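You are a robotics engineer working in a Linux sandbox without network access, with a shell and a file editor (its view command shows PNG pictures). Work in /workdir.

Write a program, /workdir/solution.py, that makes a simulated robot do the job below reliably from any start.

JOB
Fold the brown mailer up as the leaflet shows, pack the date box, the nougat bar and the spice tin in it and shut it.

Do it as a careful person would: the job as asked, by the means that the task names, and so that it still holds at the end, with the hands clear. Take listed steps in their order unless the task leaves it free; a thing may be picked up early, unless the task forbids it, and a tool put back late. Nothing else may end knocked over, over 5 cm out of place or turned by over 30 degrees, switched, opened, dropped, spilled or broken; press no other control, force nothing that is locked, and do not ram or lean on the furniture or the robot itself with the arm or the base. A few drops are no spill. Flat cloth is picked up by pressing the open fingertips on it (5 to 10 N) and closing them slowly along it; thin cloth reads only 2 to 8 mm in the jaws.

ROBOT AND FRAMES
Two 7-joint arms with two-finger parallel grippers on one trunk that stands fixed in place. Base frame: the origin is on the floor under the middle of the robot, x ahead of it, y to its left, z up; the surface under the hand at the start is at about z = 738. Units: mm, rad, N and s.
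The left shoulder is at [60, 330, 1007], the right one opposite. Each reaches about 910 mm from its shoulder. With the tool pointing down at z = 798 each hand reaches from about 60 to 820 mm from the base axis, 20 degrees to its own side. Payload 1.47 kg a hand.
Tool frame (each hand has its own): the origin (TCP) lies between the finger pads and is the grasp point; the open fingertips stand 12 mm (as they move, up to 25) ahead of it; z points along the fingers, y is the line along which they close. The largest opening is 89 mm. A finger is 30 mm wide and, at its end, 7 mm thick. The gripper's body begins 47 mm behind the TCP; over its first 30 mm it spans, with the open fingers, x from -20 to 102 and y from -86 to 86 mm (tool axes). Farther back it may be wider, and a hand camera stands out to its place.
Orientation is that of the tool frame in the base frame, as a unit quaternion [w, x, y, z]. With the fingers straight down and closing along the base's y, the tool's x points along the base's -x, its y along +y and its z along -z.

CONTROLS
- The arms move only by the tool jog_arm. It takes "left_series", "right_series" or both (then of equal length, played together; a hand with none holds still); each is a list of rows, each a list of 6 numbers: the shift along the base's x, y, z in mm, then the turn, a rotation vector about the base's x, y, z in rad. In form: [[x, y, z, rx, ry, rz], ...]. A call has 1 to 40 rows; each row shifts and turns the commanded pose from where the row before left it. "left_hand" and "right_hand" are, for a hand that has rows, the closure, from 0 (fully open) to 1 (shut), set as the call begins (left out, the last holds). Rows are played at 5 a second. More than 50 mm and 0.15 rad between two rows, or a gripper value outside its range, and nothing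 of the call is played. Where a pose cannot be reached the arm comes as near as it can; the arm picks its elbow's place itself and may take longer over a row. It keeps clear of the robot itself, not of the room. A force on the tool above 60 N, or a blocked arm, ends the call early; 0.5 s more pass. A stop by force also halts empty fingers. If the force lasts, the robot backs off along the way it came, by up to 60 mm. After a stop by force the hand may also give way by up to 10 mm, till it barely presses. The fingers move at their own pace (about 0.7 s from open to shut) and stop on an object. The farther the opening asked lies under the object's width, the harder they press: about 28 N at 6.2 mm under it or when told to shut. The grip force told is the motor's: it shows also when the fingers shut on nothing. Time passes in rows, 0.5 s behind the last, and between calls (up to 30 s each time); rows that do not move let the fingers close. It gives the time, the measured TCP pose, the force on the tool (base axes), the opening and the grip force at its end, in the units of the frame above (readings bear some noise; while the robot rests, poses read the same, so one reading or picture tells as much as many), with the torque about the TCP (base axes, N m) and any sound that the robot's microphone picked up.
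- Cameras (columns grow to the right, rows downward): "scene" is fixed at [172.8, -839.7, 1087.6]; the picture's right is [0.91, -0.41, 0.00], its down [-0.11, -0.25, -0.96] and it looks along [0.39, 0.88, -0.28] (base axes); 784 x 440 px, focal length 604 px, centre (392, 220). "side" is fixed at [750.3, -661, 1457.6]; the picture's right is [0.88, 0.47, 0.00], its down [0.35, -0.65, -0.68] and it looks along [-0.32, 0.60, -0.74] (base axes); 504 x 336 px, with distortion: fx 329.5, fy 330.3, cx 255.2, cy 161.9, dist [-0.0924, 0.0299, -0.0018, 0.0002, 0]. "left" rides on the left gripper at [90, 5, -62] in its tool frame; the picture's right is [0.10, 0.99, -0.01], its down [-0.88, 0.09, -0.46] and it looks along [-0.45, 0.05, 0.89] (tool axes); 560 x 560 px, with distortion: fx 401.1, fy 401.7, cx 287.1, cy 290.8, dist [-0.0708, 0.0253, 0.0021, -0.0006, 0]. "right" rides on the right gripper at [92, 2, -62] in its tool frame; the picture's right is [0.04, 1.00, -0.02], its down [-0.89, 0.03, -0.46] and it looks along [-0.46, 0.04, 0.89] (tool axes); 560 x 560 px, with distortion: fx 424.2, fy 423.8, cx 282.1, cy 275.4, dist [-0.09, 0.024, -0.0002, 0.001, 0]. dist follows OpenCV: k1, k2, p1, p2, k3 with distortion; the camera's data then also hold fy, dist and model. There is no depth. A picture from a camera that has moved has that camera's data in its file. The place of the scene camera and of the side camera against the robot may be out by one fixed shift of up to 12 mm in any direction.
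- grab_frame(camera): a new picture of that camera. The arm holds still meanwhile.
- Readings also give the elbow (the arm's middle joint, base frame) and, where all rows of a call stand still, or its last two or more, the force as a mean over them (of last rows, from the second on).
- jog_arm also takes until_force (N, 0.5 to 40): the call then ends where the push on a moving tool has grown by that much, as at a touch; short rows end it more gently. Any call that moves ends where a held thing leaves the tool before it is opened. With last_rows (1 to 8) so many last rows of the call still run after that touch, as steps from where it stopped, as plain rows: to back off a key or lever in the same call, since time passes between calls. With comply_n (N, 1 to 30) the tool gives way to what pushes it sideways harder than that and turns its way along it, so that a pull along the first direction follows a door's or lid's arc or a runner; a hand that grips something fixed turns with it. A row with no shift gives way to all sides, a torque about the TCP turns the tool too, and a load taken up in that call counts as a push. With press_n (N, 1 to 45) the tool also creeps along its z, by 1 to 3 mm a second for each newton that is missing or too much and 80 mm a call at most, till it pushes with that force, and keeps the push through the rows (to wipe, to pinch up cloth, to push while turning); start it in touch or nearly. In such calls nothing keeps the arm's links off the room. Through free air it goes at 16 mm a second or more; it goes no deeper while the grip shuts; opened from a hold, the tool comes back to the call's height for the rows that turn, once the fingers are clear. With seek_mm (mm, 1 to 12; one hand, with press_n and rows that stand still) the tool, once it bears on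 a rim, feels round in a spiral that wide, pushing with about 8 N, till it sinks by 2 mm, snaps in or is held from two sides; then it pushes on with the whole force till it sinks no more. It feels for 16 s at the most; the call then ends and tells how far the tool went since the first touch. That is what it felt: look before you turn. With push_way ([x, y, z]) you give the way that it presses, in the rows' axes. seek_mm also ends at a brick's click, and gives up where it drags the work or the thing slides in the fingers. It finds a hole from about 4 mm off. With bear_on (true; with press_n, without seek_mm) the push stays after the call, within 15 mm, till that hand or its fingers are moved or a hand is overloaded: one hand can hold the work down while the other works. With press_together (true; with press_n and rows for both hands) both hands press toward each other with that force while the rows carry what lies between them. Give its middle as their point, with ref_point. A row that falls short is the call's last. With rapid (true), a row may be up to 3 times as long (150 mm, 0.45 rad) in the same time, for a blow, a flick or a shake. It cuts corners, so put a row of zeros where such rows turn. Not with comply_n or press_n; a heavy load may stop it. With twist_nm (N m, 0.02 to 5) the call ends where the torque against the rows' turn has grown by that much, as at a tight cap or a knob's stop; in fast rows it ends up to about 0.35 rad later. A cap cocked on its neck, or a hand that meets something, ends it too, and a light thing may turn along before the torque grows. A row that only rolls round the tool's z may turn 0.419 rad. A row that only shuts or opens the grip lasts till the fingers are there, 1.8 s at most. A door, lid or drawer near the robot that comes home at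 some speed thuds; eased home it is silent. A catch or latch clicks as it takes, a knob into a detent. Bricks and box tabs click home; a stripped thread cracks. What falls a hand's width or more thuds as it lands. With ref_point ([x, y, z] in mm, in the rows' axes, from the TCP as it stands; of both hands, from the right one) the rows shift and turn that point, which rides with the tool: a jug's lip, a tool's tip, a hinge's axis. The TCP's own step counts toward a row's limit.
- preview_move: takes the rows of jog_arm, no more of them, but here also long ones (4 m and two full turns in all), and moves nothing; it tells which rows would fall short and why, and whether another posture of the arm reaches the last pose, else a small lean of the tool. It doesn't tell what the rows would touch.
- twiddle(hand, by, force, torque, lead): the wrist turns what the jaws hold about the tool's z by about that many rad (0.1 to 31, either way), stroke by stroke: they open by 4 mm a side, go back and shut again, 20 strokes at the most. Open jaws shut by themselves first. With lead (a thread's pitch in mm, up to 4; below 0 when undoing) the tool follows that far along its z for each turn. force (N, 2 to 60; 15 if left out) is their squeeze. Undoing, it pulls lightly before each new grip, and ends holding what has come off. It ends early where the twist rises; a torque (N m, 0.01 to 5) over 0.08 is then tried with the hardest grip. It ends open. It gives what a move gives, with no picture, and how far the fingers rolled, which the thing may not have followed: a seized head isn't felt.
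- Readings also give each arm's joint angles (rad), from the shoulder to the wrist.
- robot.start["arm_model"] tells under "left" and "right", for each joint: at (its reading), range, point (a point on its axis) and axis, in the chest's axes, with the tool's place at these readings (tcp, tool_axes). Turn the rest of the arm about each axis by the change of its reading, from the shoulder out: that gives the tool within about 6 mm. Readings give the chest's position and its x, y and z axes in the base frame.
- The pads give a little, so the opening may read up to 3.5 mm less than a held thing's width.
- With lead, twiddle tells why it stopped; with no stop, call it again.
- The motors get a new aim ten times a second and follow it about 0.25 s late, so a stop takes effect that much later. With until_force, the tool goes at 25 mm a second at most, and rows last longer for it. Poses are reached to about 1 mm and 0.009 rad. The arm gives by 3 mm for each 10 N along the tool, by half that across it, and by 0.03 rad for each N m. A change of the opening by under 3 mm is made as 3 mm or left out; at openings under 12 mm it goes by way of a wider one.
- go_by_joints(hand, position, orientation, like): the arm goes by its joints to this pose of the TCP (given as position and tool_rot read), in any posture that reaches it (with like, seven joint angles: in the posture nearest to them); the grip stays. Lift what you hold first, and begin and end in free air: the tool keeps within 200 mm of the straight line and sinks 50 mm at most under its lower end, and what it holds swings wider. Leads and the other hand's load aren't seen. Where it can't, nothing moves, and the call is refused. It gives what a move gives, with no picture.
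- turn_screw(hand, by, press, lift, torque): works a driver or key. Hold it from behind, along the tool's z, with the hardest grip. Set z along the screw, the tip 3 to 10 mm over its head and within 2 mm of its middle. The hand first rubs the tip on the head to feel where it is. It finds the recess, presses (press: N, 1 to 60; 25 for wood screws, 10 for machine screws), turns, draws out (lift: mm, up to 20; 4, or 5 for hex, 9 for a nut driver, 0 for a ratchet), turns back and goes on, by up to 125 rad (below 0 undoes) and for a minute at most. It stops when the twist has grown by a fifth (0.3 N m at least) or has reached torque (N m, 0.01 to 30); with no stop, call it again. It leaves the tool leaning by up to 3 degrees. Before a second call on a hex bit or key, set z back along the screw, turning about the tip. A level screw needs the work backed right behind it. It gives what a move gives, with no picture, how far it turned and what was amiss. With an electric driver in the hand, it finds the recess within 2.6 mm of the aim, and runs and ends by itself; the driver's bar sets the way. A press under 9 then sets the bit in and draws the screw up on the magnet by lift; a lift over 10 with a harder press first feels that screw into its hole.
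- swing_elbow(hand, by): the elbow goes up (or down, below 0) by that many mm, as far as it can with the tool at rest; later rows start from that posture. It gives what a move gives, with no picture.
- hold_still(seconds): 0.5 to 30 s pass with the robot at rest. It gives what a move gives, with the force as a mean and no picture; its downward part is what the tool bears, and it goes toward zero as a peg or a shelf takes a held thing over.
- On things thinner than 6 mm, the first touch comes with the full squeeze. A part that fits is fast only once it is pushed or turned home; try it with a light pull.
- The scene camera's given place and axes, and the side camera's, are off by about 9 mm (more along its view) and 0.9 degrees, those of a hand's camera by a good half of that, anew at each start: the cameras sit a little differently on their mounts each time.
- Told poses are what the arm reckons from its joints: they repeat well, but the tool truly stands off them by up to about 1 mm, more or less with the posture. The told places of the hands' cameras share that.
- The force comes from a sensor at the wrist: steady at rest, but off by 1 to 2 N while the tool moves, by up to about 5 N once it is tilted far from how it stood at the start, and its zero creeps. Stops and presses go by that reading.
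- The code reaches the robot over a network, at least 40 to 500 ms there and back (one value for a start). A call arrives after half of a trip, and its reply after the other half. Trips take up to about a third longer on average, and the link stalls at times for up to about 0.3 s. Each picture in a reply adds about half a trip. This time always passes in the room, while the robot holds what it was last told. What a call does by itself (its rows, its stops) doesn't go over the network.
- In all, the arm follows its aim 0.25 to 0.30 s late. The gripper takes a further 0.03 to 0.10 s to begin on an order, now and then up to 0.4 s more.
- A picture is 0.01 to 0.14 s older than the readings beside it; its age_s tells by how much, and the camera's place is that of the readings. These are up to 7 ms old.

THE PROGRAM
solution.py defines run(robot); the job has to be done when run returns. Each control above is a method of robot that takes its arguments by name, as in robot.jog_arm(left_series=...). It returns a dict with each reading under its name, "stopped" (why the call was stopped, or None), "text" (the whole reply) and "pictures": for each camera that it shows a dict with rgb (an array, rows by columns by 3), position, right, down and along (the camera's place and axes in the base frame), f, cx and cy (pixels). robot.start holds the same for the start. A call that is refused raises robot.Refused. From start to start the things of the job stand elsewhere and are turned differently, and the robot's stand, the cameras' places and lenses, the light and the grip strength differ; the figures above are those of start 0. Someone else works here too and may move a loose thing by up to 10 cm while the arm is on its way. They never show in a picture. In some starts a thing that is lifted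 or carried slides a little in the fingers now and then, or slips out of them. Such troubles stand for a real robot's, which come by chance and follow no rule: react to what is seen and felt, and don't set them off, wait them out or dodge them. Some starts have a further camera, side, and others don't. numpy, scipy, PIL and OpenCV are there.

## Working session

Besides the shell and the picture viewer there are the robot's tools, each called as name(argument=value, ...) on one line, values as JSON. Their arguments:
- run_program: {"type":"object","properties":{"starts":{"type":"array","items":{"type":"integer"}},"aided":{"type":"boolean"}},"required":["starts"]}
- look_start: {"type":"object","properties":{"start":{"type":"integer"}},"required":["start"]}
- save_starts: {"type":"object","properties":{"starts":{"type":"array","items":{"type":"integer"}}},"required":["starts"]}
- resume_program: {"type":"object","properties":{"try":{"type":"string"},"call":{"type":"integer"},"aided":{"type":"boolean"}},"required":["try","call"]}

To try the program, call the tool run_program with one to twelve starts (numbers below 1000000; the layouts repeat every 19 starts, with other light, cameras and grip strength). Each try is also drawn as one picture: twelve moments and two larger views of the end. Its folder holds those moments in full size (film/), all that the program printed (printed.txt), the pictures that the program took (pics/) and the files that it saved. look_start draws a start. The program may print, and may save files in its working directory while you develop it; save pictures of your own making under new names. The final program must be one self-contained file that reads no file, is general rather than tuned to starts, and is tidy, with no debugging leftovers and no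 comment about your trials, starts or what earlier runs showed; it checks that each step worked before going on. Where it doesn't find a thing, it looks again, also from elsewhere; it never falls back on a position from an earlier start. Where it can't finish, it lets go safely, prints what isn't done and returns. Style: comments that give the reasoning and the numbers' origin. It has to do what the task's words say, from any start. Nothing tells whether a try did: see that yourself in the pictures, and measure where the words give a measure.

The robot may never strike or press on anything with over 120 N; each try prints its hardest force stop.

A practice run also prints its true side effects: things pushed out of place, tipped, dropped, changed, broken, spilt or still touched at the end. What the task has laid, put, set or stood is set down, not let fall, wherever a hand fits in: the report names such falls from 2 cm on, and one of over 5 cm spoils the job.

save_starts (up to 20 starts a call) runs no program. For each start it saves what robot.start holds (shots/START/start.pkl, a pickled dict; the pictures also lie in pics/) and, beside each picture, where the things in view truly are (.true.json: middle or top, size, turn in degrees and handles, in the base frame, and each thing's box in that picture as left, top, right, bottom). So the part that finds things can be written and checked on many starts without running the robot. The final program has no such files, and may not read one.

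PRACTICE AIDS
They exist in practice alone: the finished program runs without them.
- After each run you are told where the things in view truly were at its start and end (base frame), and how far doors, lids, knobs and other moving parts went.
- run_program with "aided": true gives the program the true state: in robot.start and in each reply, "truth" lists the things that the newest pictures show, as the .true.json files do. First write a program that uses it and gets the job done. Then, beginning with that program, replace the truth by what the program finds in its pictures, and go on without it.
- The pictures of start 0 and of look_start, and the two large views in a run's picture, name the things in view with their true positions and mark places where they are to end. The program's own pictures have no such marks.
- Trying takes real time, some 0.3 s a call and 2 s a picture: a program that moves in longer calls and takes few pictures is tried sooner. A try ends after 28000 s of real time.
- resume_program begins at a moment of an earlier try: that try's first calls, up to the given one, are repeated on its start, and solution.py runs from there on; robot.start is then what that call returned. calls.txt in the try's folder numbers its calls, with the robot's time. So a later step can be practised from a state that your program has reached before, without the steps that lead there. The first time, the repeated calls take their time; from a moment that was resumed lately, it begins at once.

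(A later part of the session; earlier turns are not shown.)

View /workdir/runs/054_start2/film.png

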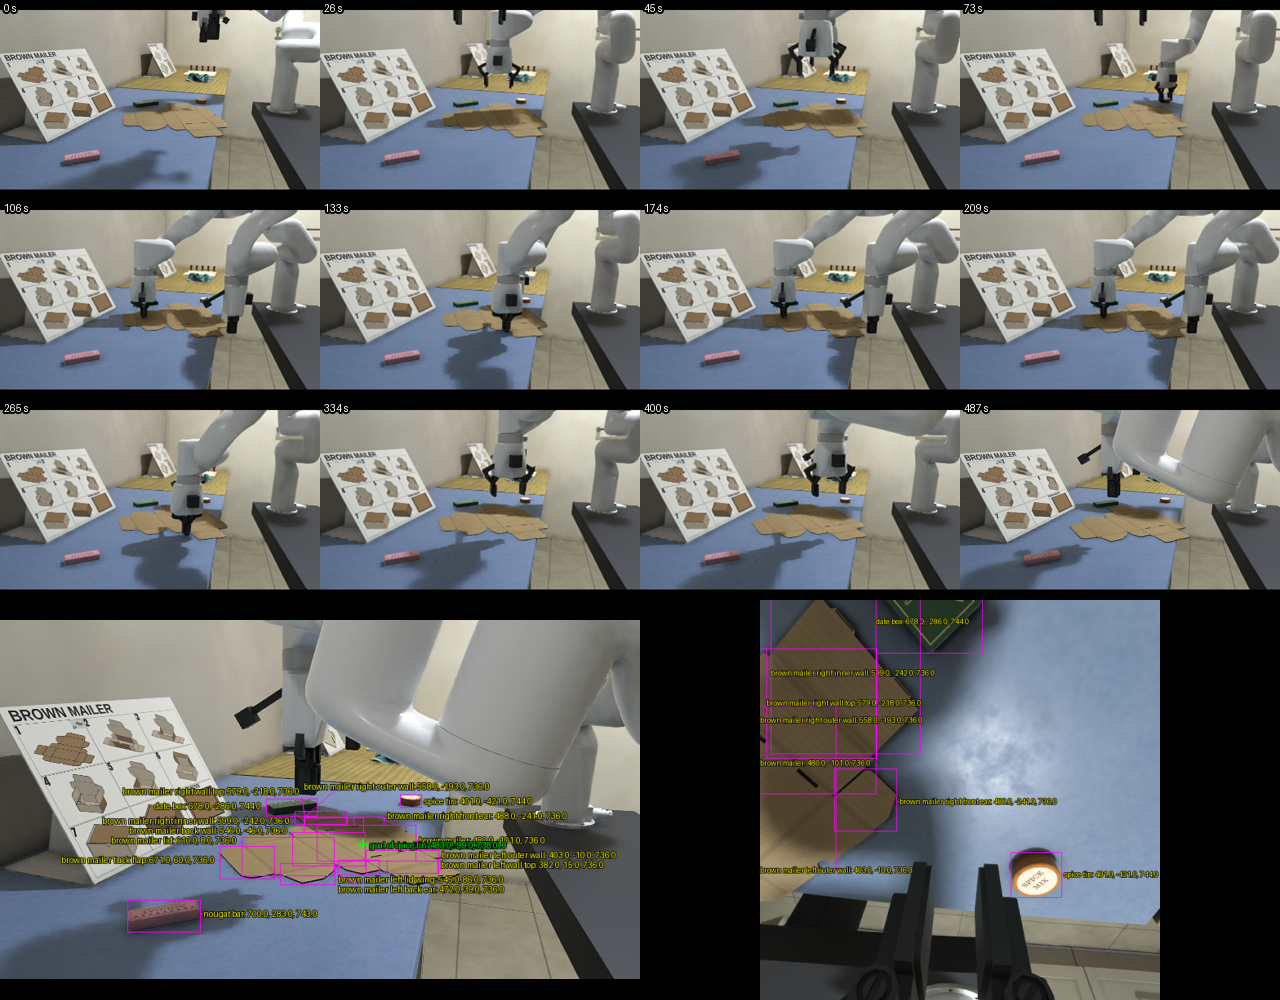

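```bash
cd /workdir; wc -l src/*
```

```text
  168 src/a_model.py
  224 src/b_vision.py
  189 src/c_hands.py
  128 src/d_bench.py
  336 src/e_goods.py
  431 src/f_fold.py
  189 src/g_run.py
 1665 total
```

```bash
cd /workdir; cat src/a_model.py src/c_hands.py
```

```text
"""Fold the brown mailer, pack the date box, the nougat bar and the spice tin, and shut it.

The flat blank is slid to a spot between the arms, lid toward the robot, so that each hand has
one side of it. From then on one hand holds the mailer while the other folds, in the leaflet's
order: front and back wall, ears, outer side walls, inner side walls, the lid's flaps. Then the
goods go in and the lid is shut. Card springs back, so a flap that has to stand by itself is bent
well past its place and held there for some seconds.

Mailer frame: the origin is under the middle of the bottom, x runs along the long side, y toward
the lid and z up. Lengths are in mm, angles in degrees, forces in N.
"""
import re
from collections import namedtuple
from contextlib import contextmanager, suppress
from copy import deepcopy
from functools import partial
from itertools import product

import cv2
import numpy as np
from scipy.ndimage import binary_closing, distance_transform_edt, map_coordinates, uniform_filter1d
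from scipy.optimize import least_squares
from scipy.spatial.transform import Rotation

HANDS = ("left", "right")
SIDE = {"left": 1, "right": -1}
OTHER = {"left": "right", "right": "left"}


class Setback(Exception):
    """A step did not work; it can be tried again after a new look."""


def rotation(vector):
    return Rotation.from_rotvec(vector, degrees=True).as_matrix()


def cos_sin(angle):
    return np.cos(np.radians(angle)), np.sin(np.radians(angle))


def nearest(angle, to, period=360):
    """The angle, shifted by whole periods to lie as near as it can to another."""
    return to + (angle - to + period / 2) % period - period / 2


def rectangle(x0, x1, y0, y1):
    return [(x0, y0), (x1, y0), (x1, y1), (x0, y1)]


# ---------------------------------------------------------------------------------------------
# The mailer

# Measures of the die cut. The creases lie in the middle of the card's thickness.
CARD = 3.0
WALL_Y = 56.5        # creases of the front and the back wall
WALL = 59.0          # height of the front wall
EAR_X = 87.3         # creases of the ears, and the middle of a finished side wall
SIDE_X = 90.7        # creases of the outer side walls
WING_X = 79.5        # creases of the lid's wings
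HINGE_Z = 59.4       # height of the lid's crease when the back wall stands
LID = 110.0          # from the lid's crease to that of the tuck flap
RIM = 61.0           # height of the finished box
PIVOT = np.array([0.0, 49.0, 0.0])   # middle of the smallest circle (235 mm) round the blank

Panel = namedtuple("Panel", "parent hinge axis outline")


def die_cut():
    """The blank's panels, parents first. Left and right are those of the hand on that side."""
    tuck = [(75, 224.3), (75, 254.5), (72, 265.5), (64, 273.5), (53, 276.5)]
    ear = [(87.5, 59.5), (136, 59.7), (140, 64), (140, 97.5), (115, 111.5), (87.5, 113.3)]
    wing = [(79.5, 117.5), (87, 119), (95, 123), (104, 130), (115, 143), (128.5, 164),
            (128.5, 200.5), (79.5, 217.5)]
    panels = {
        "bottom": (None, (0, 0), (0, 0), rectangle(-SIDE_X, SIDE_X, -WALL_Y, WALL_Y)),
        "front": ("bottom", (0, -WALL_Y), (-1, 0), rectangle(-EAR_X, EAR_X, -115.5, -WALL_Y)),
        "back": ("bottom", (0, WALL_Y), (1, 0), rectangle(-EAR_X, EAR_X, WALL_Y, 114.4)),
        "lid": ("back", (0, 114.4), (1, 0), rectangle(-WING_X, WING_X, 114.4, 224.3)),
        "tuck": ("lid", (0, 224.3), (1, 0), tuck + [(-x, y) for x, y in tuck[::-1]]),
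    }
    for hand, sign in SIDE.items():
        for name, parent, x, outline in (
                ("front ear", "front", EAR_X, [(x, -y) for x, y in ear]),
                ("back ear", "back", EAR_X, ear),
                ("wing", "lid", WING_X, wing),
                ("outer", "bottom", SIDE_X, rectangle(SIDE_X, 148.8, -58.5, 58.5)),
                ("top", f"{hand} outer", 148.8, rectangle(148.8, 155.6, -54.5, 54.5)),
                ("inner", f"{hand} top", 155.6,
                 [(155.6, -54.5), (212.5, -51), (212.5, 51), (155.6, 54.5)])):
            panels[f"{hand} {name}"] = (parent, (sign * x, 0), (0, -sign),
                                        np.multiply(outline, (sign, 1)))
    return {name: Panel(parent, np.r_[hinge, 0.0], np.r_[axis, 0.0], np.array(outline, float))
            for name, (parent, hinge, axis, outline) in panels.items()}


PANELS = die_cut()
NAMES = list(PANELS)


def edge_samples(spacing=6.0):
    """Points along all edges of the flat panels: panel number, point, way along, way outward."""
    samples = []
    for number, panel in enumerate(PANELS.values()):
        corners = np.c_[panel.outline, np.zeros(len(panel.outline))]
        for a, b in zip(corners, np.roll(corners, -1, 0)):
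            length = np.linalg.norm(b - a)
            along = (b - a) / length
            outward = np.cross(along, (0, 0, 1))
            outward *= np.sign(outward @ (a - corners.mean(0)))
            count = max(1, round(length / spacing))
            samples += [(number, a + (b - a) * (k + 0.5) / count, along, outward)
                        for k in range(count)]
    return [np.array(column) for column in zip(*samples)]


EDGES = edge_samples()
Silhouette = namedtuple("Silhouette", "panel flat points outward")


class Mailer:
    """Where the mailer is believed to be, and how far each of its creases is folded."""

    def __init__(self, origin, yaw):
        self.origin = np.array(origin, float)
        self.yaw = yaw
        self.folds = dict.fromkeys(PANELS, 0.0)

    def to_base(self, points):
        return np.asarray(points) @ rotation((0, 0, self.yaw)).T + self.origin

    def from_base(self, points):
        return (np.asarray(points) - self.origin) @ rotation((0, 0, self.yaw))

    def frames(self):
        """For each panel, the turn and the shift that take it from the flat blank to its place."""
        frames = {None: (rotation((0, 0, self.yaw)), self.origin + (0, 0, CARD / 2))}
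        creases = rotation([panel.axis * self.folds[name] for name, panel in PANELS.items()])
        for (name, panel), crease in zip(PANELS.items(), creases):
            turn, shift = frames[panel.parent]
            frames[name] = (turn @ crease, shift + turn @ (panel.hinge - crease @ panel.hinge))
        return [np.array(column) for column in zip(*(frames[name] for name in PANELS))]

    def silhouette(self, eye):
        """The edge points that a camera at eye sees against the background."""
        panel, flat, along, outward = EDGES
        turns, shifts = self.frames()
        turn = turns[panel]
        points = np.einsum("nij,nj->ni", turn, flat) + shifts[panel]
        across = np.cross(np.einsum("nij,nj->ni", turn, along), points - eye)
        across /= np.linalg.norm(across, axis=1, keepdims=True)
        across *= np.where(np.einsum("nij,nj,ni->n", turn, outward, across) < 0, -1, 1)[:, None]
        # Of the card's two faces, the one that sticks out farther makes the silhouette.
        face = np.sign(np.sum(turn[:, :, 2] * across, axis=1, keepdims=True)) * CARD / 2
        points += face * turn[:, :, 2]
        free = np.ones(len(points), bool)
        for gap in (1.0, 4.0, 7.0):
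            rays = points + gap * across - eye
            for other, other_turn, shift in zip(PANELS.values(), turns, shifts):
                start, way = (eye - shift) @ other_turn, rays @ other_turn
                hit = start[:2] - way[:, :2] * start[2] / (way[:, 2:] + 1e-9)
                sides = np.roll(other.outline, -1, 0) - other.outline
                offset = hit[:, None] - other.outline
                left_of = sides[:, 0] * offset[..., 1] > sides[:, 1] * offset[..., 0]
                free &= left_of.any(1) & ~left_of.all(1)
        return Silhouette(panel[free], (flat + face * (0, 0, 1))[free], points[free], across[free])


# ---------------------------------------------------------------------------------------------
# Moving

SHOULDER = {"left": np.array([60.0, 330, 1007]), "right": np.array([60.0, -330, 1007])}
FULL = 88.7          # the largest opening
HALF_FINGER = 15.0   # half a finger's width
PAD = 6.5            # a fingertip's thickness; from 8 mm behind the tip on it is twice that
OUT_OF_REACH = "a pose is out of reach"


def tip_reach(opening):
    """How far the fingertips stand ahead of the TCP. The fingers swing on 55 mm links, which
    gives 12 mm when they are open and 24.4 mm when they are shut."""
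    return np.sqrt(55.0 ** 2 - (opening / 2 - 9) ** 2) - 29.9


def pose(x, y, z, turn=0.0, lean=(0.0, 0.0), opening=0.0, point=(0.0, 0.0, 0.0)):
    """A hand's pose as nine numbers that can be blended.

    x, y, z is where a point of the fingers is; point gives that point in the tool's axes, from
    the middle between the fingertips at this opening. The fingers point down with the camera
    toward the bearing turn; then the wrist is leaned toward +x and +y by lean."""
    return np.array([x, y, z, turn, *lean, point[0], point[1], point[2] + tip_reach(opening)])


def tool_frame(p):
    axes = rotation((-p[5], p[4], 0)) @ rotation((0, 0, p[3])) @ np.diag([1.0, -1, -1])
    return p[:3] - axes @ p[6:], axes


def turn_and_lean(axes, near):
    """The reverse of tool_frame; of the turns that are 360 apart, the one nearest to near."""
    up = -axes[:, 2]
    level = np.hypot(up[0], up[1])
    lean = np.degrees(np.arctan2(level, up[2])) * up[:2] / max(level, 1e-9)
    camera = rotation((lean[1], -lean[0], 0)) @ axes[:, 0]
    return nearest(np.degrees(np.arctan2(camera[1], camera[0])), near), lean


def raised(p, by):
    return p + by * np.eye(9)[2]


def bearing(hand, place):
    """From the shoulder to a place. With the camera turned this way the wrist is mid-range."""
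    return np.degrees(np.arctan2(place[1] - SHOULDER[hand][1], place[0] - SHOULDER[hand][0]))


def stretch(hand, p):
    """From the shoulder to the wrist joint, which the arm model has 247 mm behind the TCP and
    76 mm beside the tool's axis. The straight arm spans 644 mm."""
    tcp, axes = tool_frame(p)
    x, y, z = (SHOULDER[hand] - tcp) @ axes
    return np.hypot(np.hypot(x, y) - 76, z + 247)


class Hands:
    """Both arms, moved along paths of poses in the base frame."""

    def __init__(self, robot):
        self.robot = robot
        self.reading = robot.start
        self.clicks = dict.fromkeys(HANDS, 0)   # heard while that hand moved
        # jog_arm takes steps from the commanded pose, so that pose is tracked here.
        self.aim = {hand: pose(0, 0, 0) for hand in HANDS}
        for hand in HANDS:
            self.resync(hand)

    def force(self, hand):
        return np.array(self.reading[f"{hand}_wrist_force"], float)

    def opening(self, hand):
        return self.reading[f"{hand}_gripper_width"]

    def squeeze(self, hand):
        return self.reading[f"{hand}_finger_force"]

    def measured(self, hand):
        """The measured pose, for the same point of the fingers as the last aim."""
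        w, x, y, z = self.reading[f"{hand}_tool_rot"]
        axes = Rotation.from_quat([x, y, z, w]).as_matrix()
        tcp = np.array(self.reading[f"{hand}_position"], float)
        # The last joint tells how far the wrist is wound, which the orientation alone doesn't.
        wound = SIDE[hand] * np.degrees(self.reading[f"{hand}_joint angles"][6])
        turn, lean = turn_and_lean(axes, bearing(hand, tcp) + wound)
        point = self.aim[hand][6:]
        return np.r_[tcp + axes @ point, turn, lean, point]

    def resync(self, hand):
        self.aim[hand] = self.measured(hand)

    def go_by_joints(self, hand, p, like):
        tcp, axes = tool_frame(p)
        x, y, z, w = Rotation.from_matrix(axes).as_quat().tolist()
        self.reading = self.robot.go_by_joints(hand=hand, position=tcp.tolist(),
                                               orientation=[w, x, y, z], like=like)
        self.resync(hand)

    def move(self, paths, openings=None, speed=150, **options):
        """Take each hand through its poses, at speed (mm/s) at most. True if a touch ended it."""
        track = {hand: [self.aim[hand]] for hand in paths}
        for goals in zip(*(np.atleast_2d(path) for path in paths.values())):
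            # Rows are played at 5 a second and may turn by 8.6 degrees.
            legs = [(poses[-1], goal) for poses, goal in zip(track.values(), goals)]
            rows = max(max(np.linalg.norm(tool_frame(b)[0] - tool_frame(a)[0]) / (speed / 5),
                           (abs(b[3] - a[3]) + np.linalg.norm(b[4:6] - a[4:6])) / 8.2, 1)
                       for a, b in legs)
            for poses, (a, b) in zip(track.values(), legs):
                poses += list(np.linspace(a, b, int(np.ceil(rows)) + 1)[1:])
        for hand, opening in (openings or {}).items():
            options[f"{hand}_hand"] = float(np.clip(1 - opening / FULL, 0, 1))
        ahead = {hand: poses[1:] for hand, poses in track.items()}
        stops = 0
        while any(ahead.values()):
            part = {hand: poses[:40] for hand, poses in ahead.items()}
            stopped = self.play(part, options)
            done = 40
            if stopped:
                if "as was asked" in stopped:
                    return True
                misses = sum(np.linalg.norm((np.array(poses) - self.aim[hand])[:, :6], axis=1)
                             for hand, poses in part.items())
                done = int(misses.argmin())
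                stops += 1
                # A path goes on past a pose that was nearly reached. It also goes on when a
                # "held thing" is lost, as that is told too when card slides off a finger that
                # only pushed it; whoever carries something checks the grip.
                nearly = stopped == OUT_OF_REACH and self.shortfall() < 8
                if stops > 8 or not (nearly or "held thing left" in stopped):
                    raise Setback(stopped)
                done += nearly
            ahead = {hand: poses[done:] for hand, poses in ahead.items()}
        return False

    def play(self, part, options):
        """One call of jog_arm, a row for each pose. Gives why it ended early, or None."""
        series = {}
        for hand, poses in part.items():
            frames = [tool_frame(p) for p in [self.aim[hand]] + poses]
            series[f"{hand}_series"] = [
                np.r_[tcp - last_tcp, Rotation.from_matrix(axes @ last_axes.T).as_rotvec()].tolist()
                for (last_tcp, last_axes), (tcp, axes) in zip(frames, frames[1:])]
        self.reading = self.robot.jog_arm(**series, **options)
        stopped = self.reading["stopped"]
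        if "out of reach" in self.reading["text"]:
            stopped = OUT_OF_REACH
        for hand, poses in part.items():
            self.clicks[hand] += self.reading["text"].count("click")
            self.aim[hand] = poses[-1]
            if stopped:
                self.resync(hand)
        return stopped

    def shortfall(self):
        told = re.findall(r"short by ([\d.]+) mm", self.reading["text"])
        return max(map(float, told), default=np.inf)

    def grip(self, hand, opening):
        self.move({hand: [self.aim[hand]] * 2}, {hand: opening})
        return self.opening(hand)

    def give(self, hand):
        """The way in which an arm yields to a push from below: for each mm upward, 0.55 mm away
        from its shoulder if the hand points down, and less if it lies level."""
        slant = np.interp(tool_frame(self.aim[hand])[1][2, 2], [-0.8, 0], [0.55, 0.1])
        return np.r_[np.multiply(slant, cos_sin(bearing(hand, self.aim[hand]))), 1]

    def bear_down(self, hand, force):
        """Press down, and keep pressing until this hand is moved again. The press goes straight
        against the arm's give, which would otherwise drag the work along."""
        way = -self.give(hand) / np.linalg.norm(self.give(hand))
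        self.move({hand: [self.aim[hand]] * 5}, press_n=float(-force * way[2]),
                  push_way=way.tolist(), bear_on=True)

    def ease_off(self, hand, opening):
        """End a press the way it came. The arm has yielded by about 1 mm for each 2 N."""
        self.resync(hand)
        back = self.give(hand) * max(self.force(hand)[2], 0) / 2
        self.move({hand: [self.aim[hand] + np.r_[back, np.zeros(6)]] * 2}, {hand: opening})

    def lift(self, hand, by, way=(0, 0, 1)):
        """A press has shifted the commanded pose, so that is read anew in free air."""
        self.move({hand: [self.aim[hand] + by * np.r_[way, np.zeros(6)]] * 2})
        self.resync(hand)

    def wait(self, seconds):
        self.reading = self.robot.hold_still(seconds=seconds)
```

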